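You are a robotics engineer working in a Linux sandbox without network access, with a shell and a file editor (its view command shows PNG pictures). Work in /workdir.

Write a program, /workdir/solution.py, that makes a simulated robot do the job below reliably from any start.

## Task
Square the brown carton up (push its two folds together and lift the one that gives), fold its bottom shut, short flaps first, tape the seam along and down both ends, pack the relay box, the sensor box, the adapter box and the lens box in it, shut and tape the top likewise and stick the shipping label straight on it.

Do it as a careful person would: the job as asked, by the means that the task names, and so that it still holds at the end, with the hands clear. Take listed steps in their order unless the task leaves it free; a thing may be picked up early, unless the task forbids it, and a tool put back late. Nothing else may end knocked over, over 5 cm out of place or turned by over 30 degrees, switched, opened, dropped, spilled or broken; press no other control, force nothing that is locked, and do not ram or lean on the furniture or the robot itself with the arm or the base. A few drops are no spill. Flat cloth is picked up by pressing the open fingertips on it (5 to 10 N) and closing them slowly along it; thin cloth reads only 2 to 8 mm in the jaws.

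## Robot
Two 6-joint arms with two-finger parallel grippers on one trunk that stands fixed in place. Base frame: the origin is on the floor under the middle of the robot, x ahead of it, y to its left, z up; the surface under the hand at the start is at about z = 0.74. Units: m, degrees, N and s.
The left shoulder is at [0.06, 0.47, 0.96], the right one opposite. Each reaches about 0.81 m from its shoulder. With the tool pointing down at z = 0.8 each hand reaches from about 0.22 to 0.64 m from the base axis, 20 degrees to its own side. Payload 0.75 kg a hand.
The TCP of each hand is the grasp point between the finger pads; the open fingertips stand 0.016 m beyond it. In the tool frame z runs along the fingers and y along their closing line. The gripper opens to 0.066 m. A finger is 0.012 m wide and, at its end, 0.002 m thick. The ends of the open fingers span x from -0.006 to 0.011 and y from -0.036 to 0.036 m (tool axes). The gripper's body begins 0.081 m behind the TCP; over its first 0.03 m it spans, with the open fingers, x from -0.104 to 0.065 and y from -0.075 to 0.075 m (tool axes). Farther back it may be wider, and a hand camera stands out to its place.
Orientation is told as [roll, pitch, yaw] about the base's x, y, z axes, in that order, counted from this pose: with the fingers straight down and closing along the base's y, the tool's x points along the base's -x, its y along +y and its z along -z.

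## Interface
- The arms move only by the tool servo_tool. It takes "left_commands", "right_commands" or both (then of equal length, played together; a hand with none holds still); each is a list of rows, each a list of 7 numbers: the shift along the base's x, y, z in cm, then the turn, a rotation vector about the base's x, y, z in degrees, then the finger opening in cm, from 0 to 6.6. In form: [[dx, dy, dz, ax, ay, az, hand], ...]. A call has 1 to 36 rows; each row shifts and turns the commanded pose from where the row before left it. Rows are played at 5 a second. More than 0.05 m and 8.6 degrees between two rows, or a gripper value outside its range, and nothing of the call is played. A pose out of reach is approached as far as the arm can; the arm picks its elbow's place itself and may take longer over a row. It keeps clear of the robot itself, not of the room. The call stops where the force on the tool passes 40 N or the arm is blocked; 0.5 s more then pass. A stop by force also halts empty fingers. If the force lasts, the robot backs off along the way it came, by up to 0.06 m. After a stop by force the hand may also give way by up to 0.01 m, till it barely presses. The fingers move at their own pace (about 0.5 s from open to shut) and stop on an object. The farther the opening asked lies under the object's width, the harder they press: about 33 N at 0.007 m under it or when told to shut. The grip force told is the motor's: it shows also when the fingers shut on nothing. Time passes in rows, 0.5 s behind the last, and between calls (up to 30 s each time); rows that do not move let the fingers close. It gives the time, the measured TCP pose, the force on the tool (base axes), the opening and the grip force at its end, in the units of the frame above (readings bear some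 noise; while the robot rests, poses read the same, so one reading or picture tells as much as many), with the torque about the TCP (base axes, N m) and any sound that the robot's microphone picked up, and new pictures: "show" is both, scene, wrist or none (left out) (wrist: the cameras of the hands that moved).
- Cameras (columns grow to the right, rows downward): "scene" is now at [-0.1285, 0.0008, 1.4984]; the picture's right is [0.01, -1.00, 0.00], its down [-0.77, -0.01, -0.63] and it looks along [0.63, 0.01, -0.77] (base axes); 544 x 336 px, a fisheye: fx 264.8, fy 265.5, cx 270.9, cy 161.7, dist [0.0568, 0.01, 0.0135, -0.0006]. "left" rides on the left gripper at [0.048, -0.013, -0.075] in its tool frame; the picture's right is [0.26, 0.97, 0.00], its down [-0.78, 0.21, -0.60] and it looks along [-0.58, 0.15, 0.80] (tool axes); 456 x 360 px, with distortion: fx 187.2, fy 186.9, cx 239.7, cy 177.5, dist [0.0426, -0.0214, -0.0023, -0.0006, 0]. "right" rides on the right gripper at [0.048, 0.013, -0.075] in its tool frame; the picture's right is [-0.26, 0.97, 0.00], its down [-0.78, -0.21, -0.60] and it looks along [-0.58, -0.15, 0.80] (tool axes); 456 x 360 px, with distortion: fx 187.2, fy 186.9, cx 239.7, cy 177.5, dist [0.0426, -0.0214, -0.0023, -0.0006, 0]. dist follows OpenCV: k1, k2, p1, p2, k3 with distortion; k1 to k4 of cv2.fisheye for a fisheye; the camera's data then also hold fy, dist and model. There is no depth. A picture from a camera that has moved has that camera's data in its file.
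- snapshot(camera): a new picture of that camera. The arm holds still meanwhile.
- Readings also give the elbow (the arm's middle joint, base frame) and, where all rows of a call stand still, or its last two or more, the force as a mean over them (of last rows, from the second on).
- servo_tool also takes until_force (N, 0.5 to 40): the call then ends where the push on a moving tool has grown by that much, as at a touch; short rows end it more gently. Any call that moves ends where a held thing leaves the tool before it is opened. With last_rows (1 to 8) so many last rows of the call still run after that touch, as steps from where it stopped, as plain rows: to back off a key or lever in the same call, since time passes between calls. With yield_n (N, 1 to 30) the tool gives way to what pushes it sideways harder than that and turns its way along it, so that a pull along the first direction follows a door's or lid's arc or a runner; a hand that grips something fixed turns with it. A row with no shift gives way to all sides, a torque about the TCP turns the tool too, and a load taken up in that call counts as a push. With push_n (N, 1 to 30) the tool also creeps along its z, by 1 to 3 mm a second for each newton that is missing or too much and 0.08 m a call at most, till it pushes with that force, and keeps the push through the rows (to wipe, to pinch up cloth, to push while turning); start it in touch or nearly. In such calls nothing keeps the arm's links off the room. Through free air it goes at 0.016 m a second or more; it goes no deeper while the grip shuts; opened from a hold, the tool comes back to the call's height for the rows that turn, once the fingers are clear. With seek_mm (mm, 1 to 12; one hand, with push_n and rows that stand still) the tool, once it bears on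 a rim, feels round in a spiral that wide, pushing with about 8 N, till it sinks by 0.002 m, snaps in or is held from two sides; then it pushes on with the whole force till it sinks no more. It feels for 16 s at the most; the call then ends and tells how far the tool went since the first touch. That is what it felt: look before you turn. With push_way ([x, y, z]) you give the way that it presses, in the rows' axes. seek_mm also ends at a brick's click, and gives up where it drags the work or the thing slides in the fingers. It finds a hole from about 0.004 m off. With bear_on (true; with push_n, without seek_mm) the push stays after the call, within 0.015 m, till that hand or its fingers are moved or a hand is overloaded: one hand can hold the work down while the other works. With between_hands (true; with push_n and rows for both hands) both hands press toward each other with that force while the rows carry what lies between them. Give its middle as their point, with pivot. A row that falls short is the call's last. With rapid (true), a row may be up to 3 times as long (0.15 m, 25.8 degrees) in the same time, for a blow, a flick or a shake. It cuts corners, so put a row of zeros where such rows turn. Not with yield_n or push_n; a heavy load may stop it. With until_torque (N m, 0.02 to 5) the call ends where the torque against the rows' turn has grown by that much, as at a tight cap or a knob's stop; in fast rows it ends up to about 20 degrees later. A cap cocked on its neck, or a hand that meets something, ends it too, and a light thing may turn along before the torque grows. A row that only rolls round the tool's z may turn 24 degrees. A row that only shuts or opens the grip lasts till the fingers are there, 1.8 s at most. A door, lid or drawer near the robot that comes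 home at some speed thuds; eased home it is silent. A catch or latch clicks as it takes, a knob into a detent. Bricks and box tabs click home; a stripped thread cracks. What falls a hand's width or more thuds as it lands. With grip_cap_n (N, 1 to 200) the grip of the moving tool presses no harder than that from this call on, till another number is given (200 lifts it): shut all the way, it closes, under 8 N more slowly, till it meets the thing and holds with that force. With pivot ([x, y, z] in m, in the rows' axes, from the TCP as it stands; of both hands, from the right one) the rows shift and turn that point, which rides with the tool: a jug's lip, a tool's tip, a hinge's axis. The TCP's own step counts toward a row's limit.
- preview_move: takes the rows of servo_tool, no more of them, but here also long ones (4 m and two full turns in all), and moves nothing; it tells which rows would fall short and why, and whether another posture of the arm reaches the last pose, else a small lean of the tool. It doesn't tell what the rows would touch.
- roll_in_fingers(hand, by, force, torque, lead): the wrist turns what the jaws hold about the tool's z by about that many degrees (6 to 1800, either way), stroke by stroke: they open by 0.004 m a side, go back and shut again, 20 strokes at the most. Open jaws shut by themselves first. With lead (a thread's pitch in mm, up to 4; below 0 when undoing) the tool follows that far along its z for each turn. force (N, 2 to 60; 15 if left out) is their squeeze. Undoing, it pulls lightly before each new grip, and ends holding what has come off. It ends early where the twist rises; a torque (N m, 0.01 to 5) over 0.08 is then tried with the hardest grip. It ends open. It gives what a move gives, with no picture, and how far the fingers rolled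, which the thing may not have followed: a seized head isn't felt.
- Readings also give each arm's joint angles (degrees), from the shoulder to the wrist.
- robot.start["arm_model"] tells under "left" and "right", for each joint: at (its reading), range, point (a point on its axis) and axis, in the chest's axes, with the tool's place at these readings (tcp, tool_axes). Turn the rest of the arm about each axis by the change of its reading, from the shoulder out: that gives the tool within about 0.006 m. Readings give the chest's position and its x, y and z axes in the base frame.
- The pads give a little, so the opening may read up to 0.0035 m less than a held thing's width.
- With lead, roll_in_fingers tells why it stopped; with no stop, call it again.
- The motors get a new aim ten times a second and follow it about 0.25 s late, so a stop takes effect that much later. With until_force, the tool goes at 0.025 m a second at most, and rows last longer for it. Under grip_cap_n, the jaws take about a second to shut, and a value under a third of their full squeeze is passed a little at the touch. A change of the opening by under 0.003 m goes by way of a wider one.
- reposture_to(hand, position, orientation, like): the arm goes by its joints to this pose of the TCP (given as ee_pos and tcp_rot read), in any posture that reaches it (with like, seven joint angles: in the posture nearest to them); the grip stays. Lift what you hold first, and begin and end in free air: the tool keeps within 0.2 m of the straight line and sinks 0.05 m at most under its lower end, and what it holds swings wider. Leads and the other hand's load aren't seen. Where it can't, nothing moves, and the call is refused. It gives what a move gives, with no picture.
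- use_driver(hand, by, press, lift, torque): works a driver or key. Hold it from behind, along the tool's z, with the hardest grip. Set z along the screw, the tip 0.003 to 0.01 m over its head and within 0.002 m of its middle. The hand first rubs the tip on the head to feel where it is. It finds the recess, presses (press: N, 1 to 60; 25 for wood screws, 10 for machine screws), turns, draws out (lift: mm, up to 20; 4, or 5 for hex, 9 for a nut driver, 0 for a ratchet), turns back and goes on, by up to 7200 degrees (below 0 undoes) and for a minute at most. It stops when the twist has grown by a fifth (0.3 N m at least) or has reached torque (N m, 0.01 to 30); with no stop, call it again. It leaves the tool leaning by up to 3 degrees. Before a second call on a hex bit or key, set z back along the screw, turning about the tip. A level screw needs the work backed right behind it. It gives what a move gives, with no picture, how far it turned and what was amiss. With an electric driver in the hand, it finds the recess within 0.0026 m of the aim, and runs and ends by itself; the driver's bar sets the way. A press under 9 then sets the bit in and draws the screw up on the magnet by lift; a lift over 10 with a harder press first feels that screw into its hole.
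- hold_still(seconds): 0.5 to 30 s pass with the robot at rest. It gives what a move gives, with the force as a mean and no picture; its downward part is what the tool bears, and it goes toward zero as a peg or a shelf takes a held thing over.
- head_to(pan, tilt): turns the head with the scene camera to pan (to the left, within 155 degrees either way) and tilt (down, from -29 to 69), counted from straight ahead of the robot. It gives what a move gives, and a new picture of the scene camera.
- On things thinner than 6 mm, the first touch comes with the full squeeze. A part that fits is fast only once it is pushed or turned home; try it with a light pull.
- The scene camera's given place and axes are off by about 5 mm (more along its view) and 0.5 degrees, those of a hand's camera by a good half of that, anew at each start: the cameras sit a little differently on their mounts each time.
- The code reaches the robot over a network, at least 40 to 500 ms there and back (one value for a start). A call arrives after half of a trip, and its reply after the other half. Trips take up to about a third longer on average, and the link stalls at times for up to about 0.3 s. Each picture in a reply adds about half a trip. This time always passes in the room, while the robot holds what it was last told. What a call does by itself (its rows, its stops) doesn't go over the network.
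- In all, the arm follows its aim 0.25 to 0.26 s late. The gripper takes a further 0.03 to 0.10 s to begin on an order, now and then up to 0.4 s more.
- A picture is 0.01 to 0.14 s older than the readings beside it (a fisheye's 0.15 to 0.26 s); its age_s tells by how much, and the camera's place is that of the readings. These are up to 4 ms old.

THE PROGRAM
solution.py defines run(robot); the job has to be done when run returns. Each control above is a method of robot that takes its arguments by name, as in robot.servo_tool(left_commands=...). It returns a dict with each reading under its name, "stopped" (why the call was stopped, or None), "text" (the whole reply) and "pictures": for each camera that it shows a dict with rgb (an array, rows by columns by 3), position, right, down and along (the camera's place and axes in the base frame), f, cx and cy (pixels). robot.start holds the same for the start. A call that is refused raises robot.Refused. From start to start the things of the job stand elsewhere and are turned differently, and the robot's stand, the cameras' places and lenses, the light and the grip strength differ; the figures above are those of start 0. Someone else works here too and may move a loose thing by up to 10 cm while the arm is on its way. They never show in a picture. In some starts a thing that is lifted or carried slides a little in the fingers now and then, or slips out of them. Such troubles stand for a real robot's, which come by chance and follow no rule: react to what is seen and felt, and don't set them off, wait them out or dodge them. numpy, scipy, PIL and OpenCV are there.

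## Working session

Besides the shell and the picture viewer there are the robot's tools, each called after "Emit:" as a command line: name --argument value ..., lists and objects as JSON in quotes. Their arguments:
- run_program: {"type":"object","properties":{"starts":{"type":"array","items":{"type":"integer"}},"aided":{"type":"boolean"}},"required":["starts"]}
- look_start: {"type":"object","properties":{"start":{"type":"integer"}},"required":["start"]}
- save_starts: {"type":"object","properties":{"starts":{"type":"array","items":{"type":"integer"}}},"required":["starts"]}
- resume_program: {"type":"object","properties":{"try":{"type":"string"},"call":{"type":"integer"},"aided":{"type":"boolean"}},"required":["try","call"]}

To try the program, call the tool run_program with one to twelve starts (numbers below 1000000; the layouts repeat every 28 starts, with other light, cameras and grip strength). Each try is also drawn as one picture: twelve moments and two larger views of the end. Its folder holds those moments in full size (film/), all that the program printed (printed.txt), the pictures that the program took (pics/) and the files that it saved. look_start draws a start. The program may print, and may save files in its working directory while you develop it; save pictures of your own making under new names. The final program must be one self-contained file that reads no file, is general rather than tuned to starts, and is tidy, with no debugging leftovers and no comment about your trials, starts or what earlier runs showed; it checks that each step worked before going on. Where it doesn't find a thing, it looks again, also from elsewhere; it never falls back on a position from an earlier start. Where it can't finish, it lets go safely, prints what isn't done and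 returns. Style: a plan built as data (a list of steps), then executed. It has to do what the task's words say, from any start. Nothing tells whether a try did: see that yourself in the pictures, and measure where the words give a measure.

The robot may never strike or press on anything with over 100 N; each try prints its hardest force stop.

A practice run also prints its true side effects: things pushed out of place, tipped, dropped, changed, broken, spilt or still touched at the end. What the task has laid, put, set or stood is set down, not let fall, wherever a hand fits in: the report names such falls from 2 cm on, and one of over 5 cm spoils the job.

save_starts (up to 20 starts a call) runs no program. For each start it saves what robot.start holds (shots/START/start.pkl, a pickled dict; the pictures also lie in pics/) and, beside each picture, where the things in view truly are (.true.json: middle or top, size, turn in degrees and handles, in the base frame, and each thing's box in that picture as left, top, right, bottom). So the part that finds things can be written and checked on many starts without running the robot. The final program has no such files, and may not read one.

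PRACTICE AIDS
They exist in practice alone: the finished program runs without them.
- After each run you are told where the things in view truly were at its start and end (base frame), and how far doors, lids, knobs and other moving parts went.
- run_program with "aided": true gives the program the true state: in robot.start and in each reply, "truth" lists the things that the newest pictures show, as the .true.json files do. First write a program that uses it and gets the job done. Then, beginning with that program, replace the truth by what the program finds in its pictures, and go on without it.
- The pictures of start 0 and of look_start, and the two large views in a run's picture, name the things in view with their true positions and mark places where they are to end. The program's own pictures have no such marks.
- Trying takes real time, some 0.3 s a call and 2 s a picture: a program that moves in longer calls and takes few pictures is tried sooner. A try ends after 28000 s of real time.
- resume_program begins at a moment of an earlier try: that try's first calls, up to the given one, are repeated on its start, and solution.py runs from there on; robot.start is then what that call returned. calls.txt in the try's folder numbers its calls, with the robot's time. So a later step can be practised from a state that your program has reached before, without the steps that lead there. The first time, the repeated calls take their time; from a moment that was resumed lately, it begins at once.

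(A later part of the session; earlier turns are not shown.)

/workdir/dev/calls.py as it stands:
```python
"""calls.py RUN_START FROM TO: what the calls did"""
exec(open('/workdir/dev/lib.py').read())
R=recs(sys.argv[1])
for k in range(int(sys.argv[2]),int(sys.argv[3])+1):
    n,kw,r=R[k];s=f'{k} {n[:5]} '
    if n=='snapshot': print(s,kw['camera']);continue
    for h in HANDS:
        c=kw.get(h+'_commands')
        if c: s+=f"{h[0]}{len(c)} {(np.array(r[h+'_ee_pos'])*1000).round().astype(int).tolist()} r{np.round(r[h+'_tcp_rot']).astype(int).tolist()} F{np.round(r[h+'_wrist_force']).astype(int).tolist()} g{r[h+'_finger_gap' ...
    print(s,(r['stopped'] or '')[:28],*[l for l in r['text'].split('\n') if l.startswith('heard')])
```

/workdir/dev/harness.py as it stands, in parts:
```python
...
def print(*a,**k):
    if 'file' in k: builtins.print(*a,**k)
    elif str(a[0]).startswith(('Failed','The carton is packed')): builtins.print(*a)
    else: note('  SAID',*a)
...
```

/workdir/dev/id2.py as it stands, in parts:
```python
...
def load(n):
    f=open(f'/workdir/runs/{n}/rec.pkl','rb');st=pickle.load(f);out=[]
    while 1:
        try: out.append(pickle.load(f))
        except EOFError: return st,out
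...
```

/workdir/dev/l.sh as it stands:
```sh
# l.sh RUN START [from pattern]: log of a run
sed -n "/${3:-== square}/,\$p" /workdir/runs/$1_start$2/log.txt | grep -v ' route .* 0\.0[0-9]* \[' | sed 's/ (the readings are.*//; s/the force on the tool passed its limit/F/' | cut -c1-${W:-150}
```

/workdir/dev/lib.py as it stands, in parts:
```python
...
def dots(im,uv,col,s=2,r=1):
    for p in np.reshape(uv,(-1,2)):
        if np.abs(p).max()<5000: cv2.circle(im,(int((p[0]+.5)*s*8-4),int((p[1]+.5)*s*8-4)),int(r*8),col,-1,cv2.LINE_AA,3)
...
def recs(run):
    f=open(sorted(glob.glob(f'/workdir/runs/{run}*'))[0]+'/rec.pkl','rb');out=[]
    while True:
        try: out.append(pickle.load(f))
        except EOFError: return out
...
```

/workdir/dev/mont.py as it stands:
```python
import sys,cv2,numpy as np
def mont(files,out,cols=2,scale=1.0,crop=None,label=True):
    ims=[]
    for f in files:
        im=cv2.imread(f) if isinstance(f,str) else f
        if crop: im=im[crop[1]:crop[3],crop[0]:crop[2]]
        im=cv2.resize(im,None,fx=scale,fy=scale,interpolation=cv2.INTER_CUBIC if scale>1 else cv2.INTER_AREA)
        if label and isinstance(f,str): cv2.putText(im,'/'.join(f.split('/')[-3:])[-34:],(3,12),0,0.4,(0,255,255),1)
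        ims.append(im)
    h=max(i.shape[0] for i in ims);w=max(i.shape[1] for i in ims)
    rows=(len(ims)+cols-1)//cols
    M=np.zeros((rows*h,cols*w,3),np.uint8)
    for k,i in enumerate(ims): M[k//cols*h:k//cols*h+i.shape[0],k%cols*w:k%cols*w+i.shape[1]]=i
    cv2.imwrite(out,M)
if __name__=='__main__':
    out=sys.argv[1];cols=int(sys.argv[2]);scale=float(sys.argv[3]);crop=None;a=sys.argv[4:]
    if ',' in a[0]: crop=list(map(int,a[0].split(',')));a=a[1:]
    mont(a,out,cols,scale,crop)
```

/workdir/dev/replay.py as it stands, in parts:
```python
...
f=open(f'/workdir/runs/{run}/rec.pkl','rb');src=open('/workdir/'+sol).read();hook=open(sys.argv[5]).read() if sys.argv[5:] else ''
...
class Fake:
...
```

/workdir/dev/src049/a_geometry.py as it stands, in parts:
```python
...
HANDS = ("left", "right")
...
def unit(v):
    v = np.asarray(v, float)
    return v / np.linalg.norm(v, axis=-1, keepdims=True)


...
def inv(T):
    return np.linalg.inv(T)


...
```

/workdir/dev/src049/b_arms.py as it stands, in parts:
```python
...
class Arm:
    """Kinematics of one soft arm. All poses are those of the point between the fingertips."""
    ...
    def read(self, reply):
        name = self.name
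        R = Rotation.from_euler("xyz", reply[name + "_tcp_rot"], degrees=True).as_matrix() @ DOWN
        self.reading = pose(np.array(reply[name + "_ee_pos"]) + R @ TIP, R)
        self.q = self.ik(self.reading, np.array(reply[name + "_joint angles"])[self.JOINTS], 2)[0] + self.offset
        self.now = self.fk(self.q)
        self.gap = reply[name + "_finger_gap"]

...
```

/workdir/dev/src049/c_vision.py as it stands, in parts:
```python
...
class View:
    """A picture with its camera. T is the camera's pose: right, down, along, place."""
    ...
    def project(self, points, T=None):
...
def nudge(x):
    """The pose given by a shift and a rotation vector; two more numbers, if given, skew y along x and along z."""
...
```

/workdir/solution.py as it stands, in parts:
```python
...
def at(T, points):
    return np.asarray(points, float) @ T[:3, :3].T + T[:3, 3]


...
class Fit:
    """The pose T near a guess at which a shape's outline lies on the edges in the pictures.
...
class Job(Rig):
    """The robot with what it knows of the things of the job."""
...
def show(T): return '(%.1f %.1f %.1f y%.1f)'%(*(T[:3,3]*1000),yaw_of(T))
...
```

```bash
cd /workdir && W=125 sh dev/l.sh 049 13 "== make room" | grep -v SAID | head -22; python3 dev/calls.py 049_start13 416 436;  W=125 sh dev/l.sh 049 13 "== pack the adapter" | grep -v SAID | head -30
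```

```text
#415 == make room for the label t=971 19:19:40
#418   see carton (379.5 -43.1 740.0 y17.6) q0.97 n137 err [-2. -1.] -0 bb:90 bt:90 bw:88 fb:90 ft:90 rb:90 rt:90 rw:92
#420   see carton (342.9 59.8 740.0 y19.2) q0.97 n143 err [-2. -1.] 0 bb:90 bt:90 bw:88 fb:90 ft:90 lt:90 rb:90 rt:90 rw:92
#420 == take the label t=983 19:19:57
#421   see label (615.6 -75.0 815.0 y-14.4) q1.00 n80 err [-5. -5.] -0
#423   see label (616.1 -74.6 815.0 y-14.9) q0.90 n60 err [-5. -5.] -1
#424   ! ['stopped in row 4 (right hand): F at 41 N
#424 TROUBLE stopped in row 4 (right hand): F at 41 N
#428   see label (496.8 -44.4 815.0 y28.6) q0.75 n28 err [-124.   26.] 43
#429 resync right [0.008 1.753] [ 48.  17. 132.  -5. -35. -80.] [ 47.  17. 132.  -6. -36. -78.]
#431   see label (615.7 -74.7 815.0 y-14.4) q1.00 n80 err [-5. -5.] -0
#431 MOVED label
#433   see label (616.8 -74.4 815.0 y-15.7) q0.96 n68 err [-4. -4.] -2
#434   ! ['stopped in row 4 (right hand): F at 40 N
#434 TROUBLE stopped in row 4 (right hand): F at 40 N
#438   see label (616.1 -76.9 815.0 y-12.9) q0.81 n26 err [-5. -7.] 1
#439 resync right [0.013 2.105] [  58.   38.   92.   85.  -43. -139.] [  58.   38.   92.   84.  -44. -138.]
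#441   see label (616.1 -74.6 815.0 y-14.7) q1.00 n56 err [-5. -5.] -1
#443   left behind 0.8 41 0.0
#443 == stick the label on t=1021 19:20:59
#444   see carton (434.0 97.4 740.0 y50.8) q0.98 n125  bb:90 bt:90 bw:88 fb:90 ft:90 lt:90 rb:90 rt:90 rw:92
#444 IK travel right 0.1499 [  36.   60.   24. -106. -103.  -11.]
416 servo l8 [303, 313, 1048] r[-15, -17, -46] F[0, -2, -9] g66  
417 servo r15 [438, -191, 881] r[-4, -51, 108] F[12, 4, -5] g66  
418 snaps  scene
419 servo r18 [408, -101, 944] r[-4, -52, 108] F[0, 0, -7] g66  
420 snaps  scene
421 snaps  scene
422 servo r14 [489, -56, 890] r[-66, -8, 91] F[-6, -10, 3] g30  
423 snaps  scene
424 servo r22 [525, -49, 901] r[-78, -12, 92] F[11, 8, 0] g30  stopped in row 4 (right hand
425 servo l5 [304, 328, 1137] r[-14, -16, -45] F[-9, 2, -10] g66  
426 servo r3 [523, -50, 900] r[-77, -12, 92] F[8, 9, 0] g40  
427 servo r4 [492, -50, 970] r[-76, -11, 92] F[1, 1, -7] g40  
428 snaps  scene
429 servo r9 [383, -113, 897] r[-68, -7, 136] F[5, 7, -8] g30  
430 repos  
431 snaps  scene
432 servo r19 [491, -58, 889] r[-66, -8, 91] F[-6, -11, 4] g30  
433 snaps  scene
434 servo r22 [523, -49, 900] r[-77, -12, 91] F[9, 10, 0] g30  stopped in row 4 (right hand
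435 servo l5 [304, 341, 1227] r[-14, -16, -44] F[-10, 1, -12] g66  
436 servo r3 [523, -49, 899] r[-77, -12, 91] F[7, 7, 0] g40  
#238 == pack the adapter box t=570 19:07:05
#239   see adapter box (616.3 87.5 740.0 y66.5) q0.59 n24 err [-4. -7.] 0
#239 IK travel left 0.0026 [ 29.  56.  41.  23.  58. 174.]
#240 resync left [0.008 0.44 ] [ 28.  54.  46.  23.  56. 172.] [ 29.  56.  41.  23.  58. 174.]
#244   see adapter box (618.4 88.0 740.0 y65.3) q0.88 n162 err [-2. -6.] -1
#244   draw (618.4 88.0 740.0 y65.3) (460.0 210.0 740.0 y0.0) (90, 20) 0.042
#247   see adapter box (582.0 108.0 740.0 y64.6) q0.40 n37 err [ 1. -5.] 4
#247 look again for adapter box
#251   see adapter box (585.7 113.5 740.0 y61.9) q0.38 n16 err [5. 1.] 1
#253   see adapter box (588.1 101.9 740.0 y59.5) q0.73 n22 err [  7. -11.] -1
#257   see adapter box (572.1 107.8 740.0 y61.2) q0.45 n78 err [-9. -5.] 0
#257 MOVED adapter box
#261   see adapter box (586.5 100.8 740.0 y60.7) q0.42 n64 err [  6. -12.] -0
#261 MOVED adapter box
#265   see adapter box (577.4 117.6 740.0 y61.2) q0.47 n76 err [-4.  5.] 0
#265 MOVED adapter box
#269   see adapter box (590.3 108.9 740.0 y60.6) q0.42 n70 err [ 9. -4.] -0
#269 look again for adapter box
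#273   see adapter box (585.6 113.5 740.0 y62.3) q0.38 n16 err [5. 1.] 1
#275   see adapter box (580.9 106.3 740.0 y61.1) q0.44 n37 err [-0. -7.] 0
#275   draw (580.9 106.3 740.0 y61.1) (460.0 210.0 740.0 y0.0) (0, 20) 0.036
#278   see adapter box (497.6 184.3 740.0 y25.3) q1.00 n184 err [-0. -5.] -1
#282   see adapter box (497.7 184.3 740.0 y25.4) q0.98 n214 err [-0. -5.] -1
#285   see carton (353.1 -16.4 740.0 y17.1) q0.85 n171 err [-2. -6.] -1 bb:90 bt:-30 bw:88 ft:-32 lt:-0 rb:90 rt:1 rw:92
#287   see carton (352.9 -16.6 740.0 y17.5) q0.80 n156 err [-2. -7.] -1 bb:90 bt:-30 bw:88 ft:-32 lt:-0 lw:92 rb:90 rt:1 rw:9
#288   in hand [8. 3. 3.] gap52.3
#292   packed (35.3 51.2 0.0 y89.5) 0.87 [0.371, 0.047, 0.764]
#292 == pack the lens box t=673 19:09:44
#293   see lens box (345.1 187.6 740.0 y0.4) q0.83 n38 err [-1. -6.] 0
#297   see lens box (345.6 189.8 740.0 y-0.3) q0.91 n172 err [-0. -4.] -0
```

```bash
cd /workdir && for d in runs/04[789]_*; do awk -v d=${d#runs/} '/== turn the carton upright/{f=1;next} f&&/==/{print d,o;exit} f&&/see carton/{o=o" "$4" "$5" "$7}' $d/log.txt; done; python3 dev/calls.py 049_start15 203 210;python3 dev/calls.py 049_start0 196 203; ls runs/049_start15/film; grep -n "snapshot\|servo" runs/049_start15/calls.txt | sed -n 205,210p | cut -c1-100
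```

```text
047_start1  (378.2 -50.8 y11.5) (358.1 -22.3 y14.9)
047_start2  (370.8 -52.7 y9.8) (359.4 -20.6 y15.8)
047_start22  (376.9 -49.5 y13.9) (357.8 -19.6 y15.8)
047_start4  (374.0 -50.8 y11.9) (356.5 -19.2 y15.7)
047_start5  (375.0 -50.6 y11.1) (357.3 -21.4 y15.0)
047_start9  (372.3 -52.6 y11.4) (356.8 -22.1 y15.1)
048_start10  (373.0 -52.0 y7.9) (354.5 -18.0 y14.6)
048_start15  (375.1 -50.3 y12.6) (357.1 -19.6 y15.6)
048_start16  (379.3 -50.9 y13.4) (357.3 -19.7 y14.6)
048_start3  (376.6 -58.3 y12.8) (354.1 -21.5 y14.1)
048_start9  (368.8 -57.1 y9.4) (357.9 -20.8 y15.7)
049_start0  (376.1 -47.9 y8.9) (352.3 -20.8 y14.5)
049_start1  (378.5 -50.3 y10.4) (356.2 -20.6 y14.7)
049_start10  (375.0 -48.6 y8.5) (356.9 -19.3 y14.6) (356.8 -19.7 y14.6) (354.6 -19.4 y11.4)
049_start13  (377.3 -47.7 y9.8) (354.9 -18.5 y16.0)
049_start15  (373.7 -47.9 y7.3) (306.8 -34.6 y21.1)
049_start16  (376.3 -47.7 y10.2) (354.5 -21.0 y15.0)
049_start2  (373.5 -49.5 y11.2) (357.5 -20.5 y15.5)
049_start3  (374.4 -44.3 y10.4) (353.1 -22.1 y14.9)
049_start7  (374.9 -48.7 y10.3) (356.1 -22.7 y14.8)
049_start9  (374.1 -53.4 y9.6) (355.3 -22.2 y15.2)
203 servo l6 [353, 111, 925] r[4, -47, -90] F[-8, 8, 1] g45  
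204 servo r14 [394, -199, 918] r[-3, -45, 100] F[14, 3, -3] g0  
205 snaps  scene
206 servo l10 [357, 74, 849] r[4, -48, -90] F[-8, 13, 4] g45 r10 [386, -164, 839] r[-3, -46, 101] F[-9, -11, 4] g0  
207 servo l36 [313, 88, 910] r[-87, 18, 21] F[7, -1, -13] g45 r36 [351, -150, 895] r[82, 22, 2] F[11, -1, -9] g0  
208 servo l20 [326, 100, 865] r[-6, 50, 96] F[-11, 14, 10] g45 r20 [387, -139, 854] r[4, 46, -72] F[-8, -14, 9] g0  
209 servo l13 [311, 154, 944] r[-5, 48, 97] F[-2, -1, -8] g45 r13 [398, -190, 936] r[3, 45, -73] F[-2, 0, -7] g0  
210 snaps  scene
196 servo r14 [392, -198, 920] r[-2, -47, 104] F[14, 3, -2] g0  
197 snaps  scene
198 servo l10 [347, 70, 840] r[1, -46, -84] F[-8, 17, 4] g45 r10 [388, -165, 843] r[-2, -47, 104] F[-10, -14, 4] g0  
199 servo l36 [299, 80, 899] r[-84, 22, 20] F[5, 4, -13] g45 r36 [359, -153, 905] r[85, 21, 3] F[10, -8, -8] g0  
200 servo l20 [312, 97, 850] r[-2, 48, 98] F[-12, 15, 4] g45 r20 [381, -141, 850] r[2, 47, -71] F[-8, -15, 2] g0  
201 servo l13 [305, 148, 938] r[-2, 47, 100] F[-2, -2, -7] g45 r13 [392, -191, 941] r[2, 47, -71] F[-3, 0, -7] g0  
202 snaps  scene
203 servo l8 [295, -22, 989] r[-2, 33, 102] F[-6, 12, -4] g0  
00_0s.png
01_63s.png
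02_111s.png
03_167s.png
04_271s.png
05_342s.png
06_370s.png
07_444s.png
08_502s.png
09_537s.png
10_558s.png
11_590s.png
208:208 498.5 s servo_tool
209:209 502.0 s servo_tool
210:210 502.2 s snapshot
211:211 511.1 s servo_tool
212:212 514.7 s servo_tool
213:213 517.3 s servo_tool
```

```bash
cd /workdir && python3 dev/mont.py view/a.png 2 0.9 runs/049_start15/film/08_502s.png runs/049_start15/film/09_537s.png $(ls runs/049_start15/pics/*_left.png | sed -n '9,10p') && ls runs/049_start15/pics/*_left.png | tail -5; python3 dev/mont.py view/b.png 2 1.2 $(ls runs/049_start15/pics/*_left.png | tail -2)
```

```text
runs/049_start15/pics/024_left.png
runs/049_start15/pics/026_left.png
runs/049_start15/pics/248_left.png
runs/049_start15/pics/257_left.png
runs/049_start15/pics/266_left.png
```

View /workdir/view/a.png

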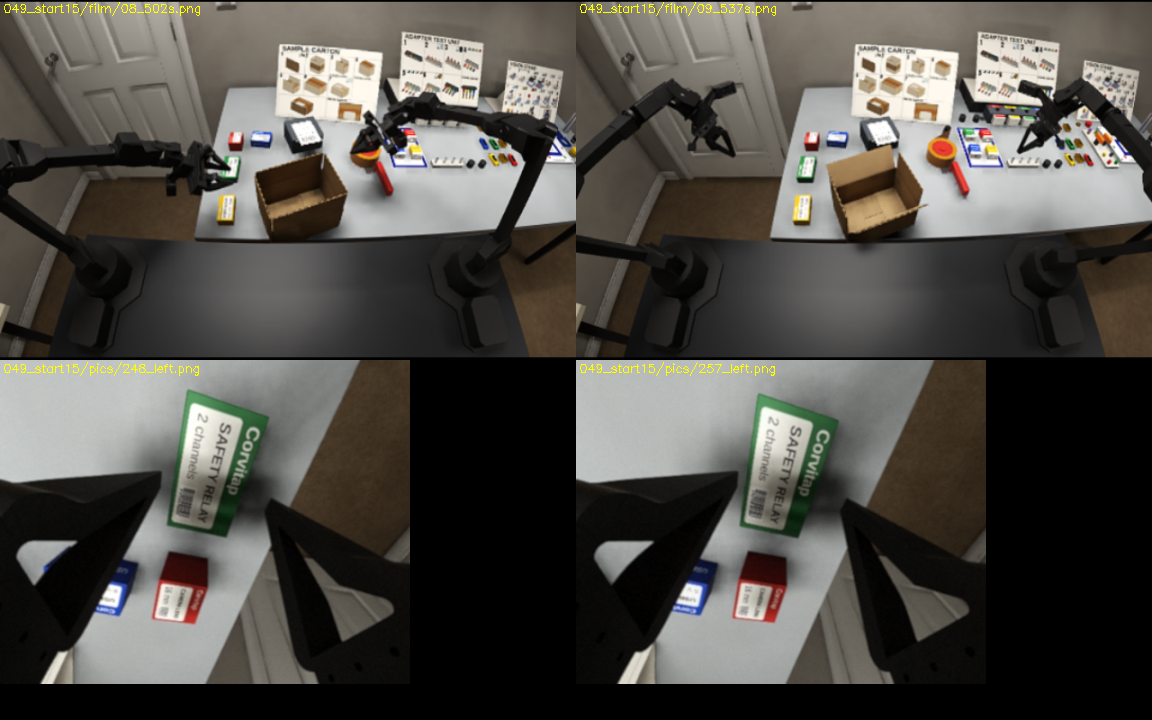

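```bash
cd /workdir && grep -h adjust runs/049_start{15,10,13,0,9}/log.txt | cut -c1-330; cat > dev/t2.py <<'E'
exec(open('/workdir/dev/lib.py').read())
import re
ims=[]
for s in (15,10,13,0,9,1,2,3,7,16):
    run=f'049_start{s}';f=open(f'/workdir/runs/{run}/rec.pkl','rb');R=[pickle.load(f) for _ in range(46)]
    line=[l for l in open(f'/workdir/runs/{run}/log.txt') if ' adjust ' in l][0];m=np.array(re.findall(r'\[([^\]]*)\]',line)[1].split(),float).reshape(3,6)*([1e-3]*3+[1]*3)
    o=f'{s:3}'
    for k,h in enumerate(HANDS):
        A=Arm(h,R[0]);P=[r for n,kw,r in R[1:] if n=='snapshot' and kw['camera']==h]
        v=View(P[0]['pictures'][h]);rd=dict(R[0])
        for n,kw,r in R[1:]:
            rd.update(r)
            if r is P[0]: break
        A.read(rd);cam=inv(A.reading)@v.T
        g=np.max([np.asarray(p['pictures'][h]['rgb'],np.float32).mean(2) for p in P],0)
        tips=np.array([[0,sd*A.gap/2,0] for sd in(-1,1)])
        raw=v.project(tips,cam);cal=v.project(tips,cam@nudge(m[k]))
        big=cv2.resize(g,None,fx=4,fy=4,interpolation=cv2.INTER_CUBIC);ys,xs=np.nonzero(big<75);pts=(np.c_[xs,ys]+.5)/4-.5
        mid=cal.mean(0);ac=unit(cal[1]-cal[0]);up=np.array([ac[1],-ac[0]]);det=[]
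        for j in(0,1):
            near_=pts[np.linalg.norm(pts-cal[j],axis=1)<22];d=ac*(1-2*j)+.7*up;det.append(near_[np.argmax(near_@d)])
        det=np.array(det);mm=A.gap*1000/np.linalg.norm(cal[1]-cal[0])
        o+=f' | {h} raw {((det-raw).mean(0)@np.c_[ac,up]*mm).round(1)} cal {((det-cal).mean(0)@np.c_[ac,up]*mm).round(1)} w {np.linalg.norm(det[1]-det[0])*mm:.1f}'
        if s in(15,0):
            im=cv2.cvtColor(cv2.resize(g,None,fx=3,fy=3).astype(np.uint8),cv2.COLOR_GRAY2BGR);dots(im,cal,(0,255,0),3,2);dots(im,det,(0,0,255),3,2);ims.append(im[200:600,400:1050])
    print(o)
mont(ims,'/workdir/view/a.png',2,.7)
E
python3 dev/t2.py
```

```text
#38 adjust [ 0.24 -0.02  0.23  0.98 -1.13  4.34 -1.27 -0.16  0.26  2.32  1.93  0.1 ] [ 0.8  0.4 -1.5  0.1  0.1  0.   3.   2.2  4.1 -0.2  0.2  0.1 -0.3  4.8 -1.9 -0.8  0.2  0.8] [ 0.05 -0.18 -0.1 ] {'left': np.float64(0.93), 'right': np.float64(0.93), 'scene': np.float64(0.98)} (435.2 -58.2 740.0 y12.0)
#38 adjust [ 0.36  0.41 -0.25 -3.91  1.82 -0.27  0.36 -0.04 -0.01  2.24 -2.94  3.69] [ 2.3 -0.8  6.5 -0.2  0.  -0.   1.9 -0.3  1.1  0.1  0.3  0.2 -0.7  0.8  3.1 -0.2 -0.6 -0.5] [0.18 0.02 0.14] {'left': np.float64(0.98), 'right': np.float64(0.97), 'scene': np.float64(0.99)} (443.0 -36.8 740.0 y18.5)
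#37 adjust [-0.43 -0.16 -0.    2.57 -0.04  2.2   0.3   0.45 -0.33 -3.03  2.    1.63] [-1.3  1.  -0.8  0.1 -0.1 -0.1  0.3  0.3 -4.3 -0.2  0.   0.   1.3  2.  -3.8 -0.3  0.3  0.4] [-0.12 -0.12 -0.15] {'left': np.float64(0.97), 'right': np.float64(0.96), 'scene': np.float64(0.93)} (369.3 -85.3 740.0 y-16.6)
#37 adjust [-1.07 -0.19  0.06  2.92 -0.42 -0.66 -0.67 -0.12  0.46  1.77 -1.17  1.73] [-1.1  0.8  0.6  0.  -0.   0.  -1.3  1.8 -3.7 -0.1  0.2  0.2  0.4 -1.1  2.1  0.1 -0.1  0.1] [-0.07 -0.15  0.1 ] {'left': np.float64(0.97), 'right': np.float64(0.95), 'scene': np.float64(0.99)} (400.1 -44.2 740.0 y12.7)
#37 adjust [-0.21 -0.17  0.43  0.39 -0.24 -2.91 -0.22  0.03 -0.06  1.03  0.2   7.3 ] [ 1.1 -1.6 -5.1  0.  -0.1 -0.1  0.2 -2.4  1.   0.2  0.   0.1  0.8  1.2  1.9 -0.1  0.   0.4] [-0.02 -0.1   0.03] {'left': np.float64(0.98), 'right': np.float64(0.93), 'scene': np.float64(0.99)} (393.2 -51.2 740.0 y13.3)
 15 | left raw [0.2 4.6] cal [1.1 4.9] w 69.0 | right raw [-2.1  7.3] cal [0.4 3.3] w 69.0
 10 | left raw [-3.   4.9] cal [-0.4  4.9] w 70.0 | right raw [-2.   4.8] cal [0.6 4.5] w 67.6
 13 | left raw [1.1 7. ] cal [-0.2  6. ] w 67.7 | right raw [-0.1  5.1] cal [0.3 5. ] w 66.5
  0 | left raw [1.3 5.7] cal [0.5 4.6] w 68.4 | right raw [1.8 4.9] cal [0.7 3.7] w 69.0
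  9 | left raw [0.7 2.6] cal [0.8 5.1] w 68.4 | right raw [-0.4  2.2] cal [0.4 4.7] w 68.6
  1 | left raw [-1.3  2.3] cal [-0.4  4.8] w 67.5 | right raw [0.9 3.9] cal [1.1 5.5] w 68.0
  2 | left raw [0.8 6.1] cal [-0.3  5.9] w 67.0 | right raw [-1.6  4.6] cal [0.6 4.3] w 68.1
  3 | left raw [-4.3  5. ] cal [-0.5  5.4] w 68.6 | right raw [0.1 7.6] cal [0.4 4.5] w 68.7
  7 | left raw [-0.9  9. ] cal [0.1 6.1] w 69.3 | right raw [-1.3  5. ] cal [0.1 4. ] w 67.8
 16 | left raw [0.1 5.6] cal [0.5 5.4] w 68.0 | right raw [1.  6.8] cal [1.1 4.9] w 68.8
```

View /workdir/view/a.png

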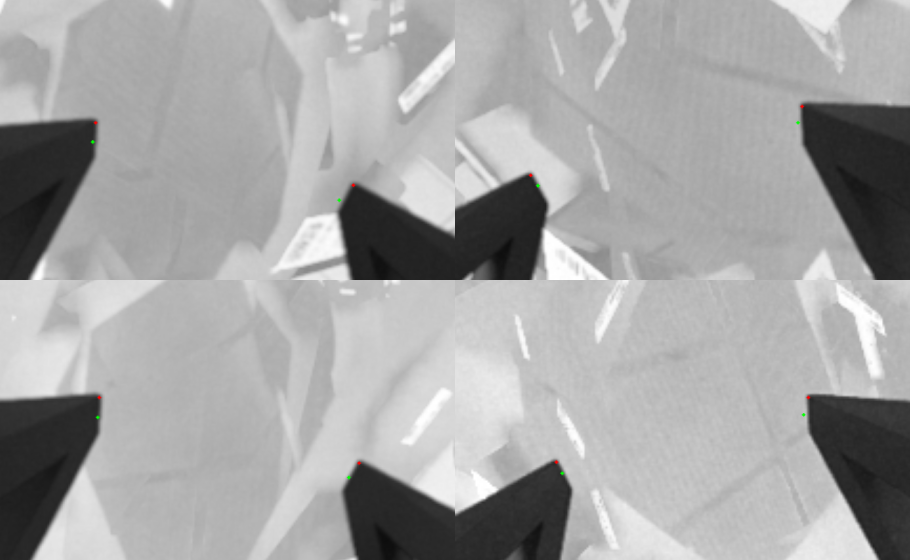

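```bash
cd /workdir && cat > /tmp/hook2.py <<'E'
_bf=Job.best_fit
def bf(s,thing,views):
    b=_bf(s,thing,views)
    if len(views)>1 and Fake.n>=A:
        o=[Fit([v],thing.shape,b.T,thing.spread,4) for v in views];print('  fits',show(b.T),[(show(f.T),round(f.quality,2)) for f in o],'tips in box frame',(at(inv(b.T),s.left.now[:3,3])*1e3).round(1))
    return b
Job.best_fit=bf
E
(python3 dev/replay.py runs/049_start15/solution.py 049_start15 206 235 /tmp/hook2.py > /tmp/o15.txt 2>&1 &  python3 dev/replay.py runs/049_start13/solution.py 049_start13 239 283 /tmp/hook2.py > /tmp/o13.txt 2>&1; wait); cut -c1-200 /tmp/o15.txt; cut -c1-200 /tmp/o13.txt
```

```text
206 l [360, 64, 835] err[0, 2, 1] 0d q5=29 r [387, -156, 833] err[-1, 3, -1] 0d q5=50 
207 l [318, 73, 905] err[-10, -15, 60] 74d q5=70 r [359, -140, 904] err[-23, -11, 58] 72d q5=78 
208 l [331, 88, 854] err[3, 0, 8] 2d q5=25 r [386, -128, 851] err[4, 0, 6] 1d q5=54 
209 l [317, 141, 935] err[1, 3, -1] 1d q5=28 r [395, -179, 934] err[0, -2, -2] 0d q5=66 
211 l [358, 50, 964] err[100, 103, -21] 98d q5=40 
212 l [256, -49, 983] err[-1, 5, -1] 3d q5=43 
213 r [356, -19, 983] err[0, -4, -2] 1d q5=70 
215 l [201, -70, 868] err[7, 4, 7] 2d q5=23 r [421, 12, 865] err[-7, 6, 4] 1d q5=64 
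216 l [250, -51, 981] err[0, 3, -1] 11d q5=42 r [371, -16, 981] err[-1, -3, -1] 1d q5=70 
217 l [300, 303, 1041] err[0, 3, 1] 1d q5=79 
218 r [301, -382, 1040] err[1, -2, 0] 0d q5=86 
221 l [498, 197, 844] err[0, 3, -2] 1d q5=85 
222 l [497, 197, 803] err[-1, 4, -3] 1d q5=79 
  fits (496.2 195.5 740.0 y-2.5) [('(495.8 193.8 740.0 y-1.4)', np.float64(0.89)), ('(496.2 195.5 740.0 y-2.5)', np.float64(0.97))] tips in box frame [ 0.2  2.  63.3]
225 l [499, 196, 769] err[3, 0, 13] 2d q5=73 
226 l [499, 196, 769] err[3, 1, 13] 2d q5=74 
227 l [503, 202, 864] err[0, 6, 0] 1d q5=87 
228 r [298, -395, 1130] err[0, -2, -2] 0d q5=103 
230 l [501, 194, 848] err[2, 5, 2] 1d q5=85 
231 l [497, 197, 805] err[-3, 7, -1] 1d q5=79 
  fits (498.7 191.1 740.0 y-3.4) [('(499.2 189.3 740.0 y-2.7)', np.float64(0.85)), ('(498.7 191.1 740.0 y-3.4)', np.float64(0.96))] tips in box frame [-2.1  5.3 65. ]
234 l [500, 193, 769] err[1, 2, 13] 2d q5=74 
235 l [501, 195, 769] err[3, 4, 13] 1d q5=74 
240 l [611, 91, 849] err[-5, 4, -5] 0d q5=56 
241 l [616, 88, 852] err[0, 0, -2] 0d q5=59 
242 l [615, 88, 808] err[-1, 0, -1] 0d q5=57 
  fits (618.4 88.0 740.0 y65.3) [('(616.2 88.2 740.0 y66.1)', np.float64(0.46)), ('(618.4 88.0 740.0 y65.3)', np.float64(0.99))] tips in box frame [-1.5  2.7 68. ]
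245 l [461, 211, 854] err[1, 1, 0] 0d q5=54 
  fits (582.0 108.0 740.0 y64.6) [('(585.4 113.6 740.0 y63.2)', np.float64(0.38)), ('(582.0 108.0 740.0 y64.6)', 0.41)] tips in box frame [ 40.9 153.8 114. ]
248 l [461, 211, 904] err[1, 1, 0] 0d q5=61 
249 l [300, 299, 1040] err[0, -1, 0] 0d q5=78 
250 r [298, -382, 1043] err[-2, -2, 3] 0d q5=86 
252 l [360, 296, 985] err[0, 0, -1] 1d q5=74 
254 l [589, 102, 852] err[1, 0, -2] 0d q5=66 
255 l [588, 102, 807] err[0, 0, -2] 0d q5=65 
  fits (572.1 107.8 740.0 y61.2) [('(585.7 113.6 740.0 y61.8)', np.float64(0.39)), ('(572.1 107.7 740.0 y61.1)', np.float64(0.57))] tips in box frame [  2.7 -17.   67.2]
258 l [573, 107, 857] err[1, -1, 3] 1d q5=74 
259 l [572, 106, 807] err[0, -1, -2] 0d q5=68 
  fits (586.5 100.8 740.0 y60.7) [('(583.5 110.5 740.0 y62.0)', np.float64(0.35)), ('(586.6 100.8 740.0 y60.7)', np.float64(0.52))] tips in box frame [-2.3 15.6 67.3]
262 l [589, 99, 858] err[3, -2, 4] 0d q5=67 
263 l [589, 101, 813] err[2, 0, 4] 0d q5=65 
  fits (577.4 117.6 740.0 y61.2) [('(586.3 113.7 740.0 y60.7)', np.float64(0.35)), ('(577.4 117.6 740.0 y61.3)', np.float64(0.57))] tips in box frame [ -9.1 -17.8  72.7]
266 l [580, 117, 855] err[2, -1, 1] 0d q5=75 
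267 l [581, 118, 812] err[4, 1, 3] 1d q5=73 
  fits (590.3 108.9 740.0 y60.6) [('(585.5 112.8 740.0 y61.4)', np.float64(0.4)), ('(590.3 108.6 740.0 y60.6)', np.float64(0.48))] tips in box frame [ 3.5 12.5 72.2]
270 l [579, 118, 860] err[2, 1, 1] 0d q5=81 
271 l [302, 299, 1041] err[2, -1, 1] 0d q5=78 
272 r [298, -383, 1043] err[-2, -3, 3] 0d q5=87 
274 l [477, 205, 987] err[0, 2, 0] 0d q5=84 
276 l [460, 210, 852] err[0, 0, -2] 0d q5=54 
  fits (497.6 184.3 740.0 y25.3) [('(495.1 182.8 740.0 y25.5)', np.float64(1.0)), ('(497.6 184.3 740.0 y25.3)', np.float64(1.0))] tips in box frame [-22.9  39.  111.9]
279 l [503, 187, 848] err[0, 0, -2] 0d q5=82 
280 l [501, 187, 808] err[-2, 0, -2] 0d q5=77 
  fits (497.7 184.3 740.0 y25.4) [('(495.3 182.6 740.0 y25.6)', np.float64(0.98)), ('(497.7 184.3 740.0 y25.4)', np.float64(0.99))] tips in box frame [ 4.3  1.1 68.4]
283 l [502, 186, 757] err[-1, 0, -3] 0d q5=71 
```

```bash
cd /workdir && ls runs/049_start13/pics/*_left.png | sed -n '14,24p' | tr '\n' ' '; grep -n "^24[3-7] \|^257 " runs/049_start13/calls.txt; python3 - <<'E'
exec(open('/workdir/dev/lib.py').read())
R=recs('049_start13');ims=[]
for k in(244,247,257,278):
    ims.append(R[k][2]['pictures'][R[k][1]['camera']]['rgb'][:,:,::-1].copy());print(k,[(t['centre'],t['size'],t['yaw']) for t in R[k][2]['truth'] if t['name']=='adapter box'])
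mont(ims,'/workdir/view/a.png',4,.65)
E
grep -h -A3 "  draw" runs/049_*/log.txt | grep "draw\|see" | cut -c1-100 | awk '/draw/{d=$0;n=0;next} n++==0{print d; print "      ->",$5,$6,$8,$9}'
```

```text
runs/049_start13/pics/256_left.png runs/049_start13/pics/261_left.png runs/049_start13/pics/264_left.png runs/049_start13/pics/270_left.png runs/049_start13/pics/273_left.png runs/049_start13/pics/279_left.png runs/049_start13/pics/283_left.png runs/049_start13/pics/287_left.png runs/049_start13/pics/291_left.png runs/049_start13/pics/295_left.png runs/049_start13/pics/301_left.png 243:243 579.7 s snapshot
244:244 580.0 s snapshot
245:245 586.2 s servo_tool
246:246 586.5 s snapshot
247:247 586.9 s snapshot
257:257 606.1 s snapshot
244 [([0.62, 0.094, 0.757], [0.075, 0.054, 0.034], -114.0)]
247 [([0.581, 0.113, 0.767], [0.075, 0.054, 0.034], -119.0)]
257 [([0.581, 0.113, 0.767], [0.075, 0.054, 0.034], -119.0)]
278 [([0.498, 0.189, 0.757], [0.075, 0.054, 0.034], -154.0)]
#246   draw (597.2 230.8 740.0 y-27.6) (340.0 190.0 740.0 y0.0) (0, 20) 0.054
      -> (344.8 190.6 y-1.2) q0.95
#254   draw (641.5 61.2 740.0 y-84.1) (460.0 190.0 740.0 y0.0) (0, 40) 0.031
      -> (482.7 194.4 y-30.1) q0.97
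#236   draw (607.1 210.8 740.0 y-6.2) (340.0 190.0 740.0 y-0.0) (90, 20) 0.044
      -> (344.4 189.8 y-0.7) q0.96
#244   draw (650.8 122.8 740.0 y-81.0) (460.0 190.0 740.0 y0.0) (180, 40) 0.031
      -> (468.1 195.7 y-26.2) q0.93
#235   draw (627.8 208.9 740.0 y-10.0) (340.0 190.0 740.0 y-0.0) (0, 20) 0.052
      -> (345.5 190.1 y-0.1) q0.94
#244   draw (618.4 88.0 740.0 y65.3) (460.0 210.0 740.0 y0.0) (90, 20) 0.042
      -> (582.0 108.0 y64.6) q0.40
#275   draw (580.9 106.3 740.0 y61.1) (460.0 210.0 740.0 y0.0) (0, 20) 0.036
      -> (497.6 184.3 y25.3) q1.00
#249   draw (465.5 204.9 740.0 y14.7) (340.0 190.0 740.0 y-0.0) (90, 40) 0.043
      -> (343.4 188.0 y4.0) q0.93
#257   draw (621.2 103.2 740.0 y80.7) (460.0 190.0 740.0 y0.0) (0, 40) 0.031
      -> (470.2 185.0 y20.9) q0.88
#239   draw (641.3 169.9 740.0 y1.9) (340.0 190.0 740.0 y0.0) (90, 20) 0.049
      -> (342.5 190.4 y-0.7) q0.94
#253   draw (607.2 64.9 740.0 y80.8) (460.0 190.0 740.0 y0.0) (0, 40) 0.031
      -> (469.8 184.9 y20.4) q0.81
#237   draw (603.2 227.4 740.0 y1.6) (340.0 190.0 740.0 y0.0) (90, 20) 0.039
      -> (343.9 190.8 y0.4) q0.96
#245   draw (622.5 136.1 740.0 y-71.1) (460.0 190.0 740.0 y0.0) (270, 40) 0.031
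      -> (461.4 184.8 y-49.8) q0.97
#244   draw (692.0 207.9 740.0 y-23.8) (340.0 190.0 740.0 y0.0) (90, 20) 0.049
      -> (339.8 188.6 y-2.5) q0.94
#252   draw (620.7 82.0 740.0 y-73.7) (460.0 190.0 740.0 y0.0) (0, 20) 0.033
      -> (456.2 188.3 y-18.7) q0.96
#235   draw (650.9 202.8 740.0 y19.7) (340.0 210.0 740.0 y0.0) (90, 20) 0.049
      -> (339.0 209.1 y4.3) q0.94
```

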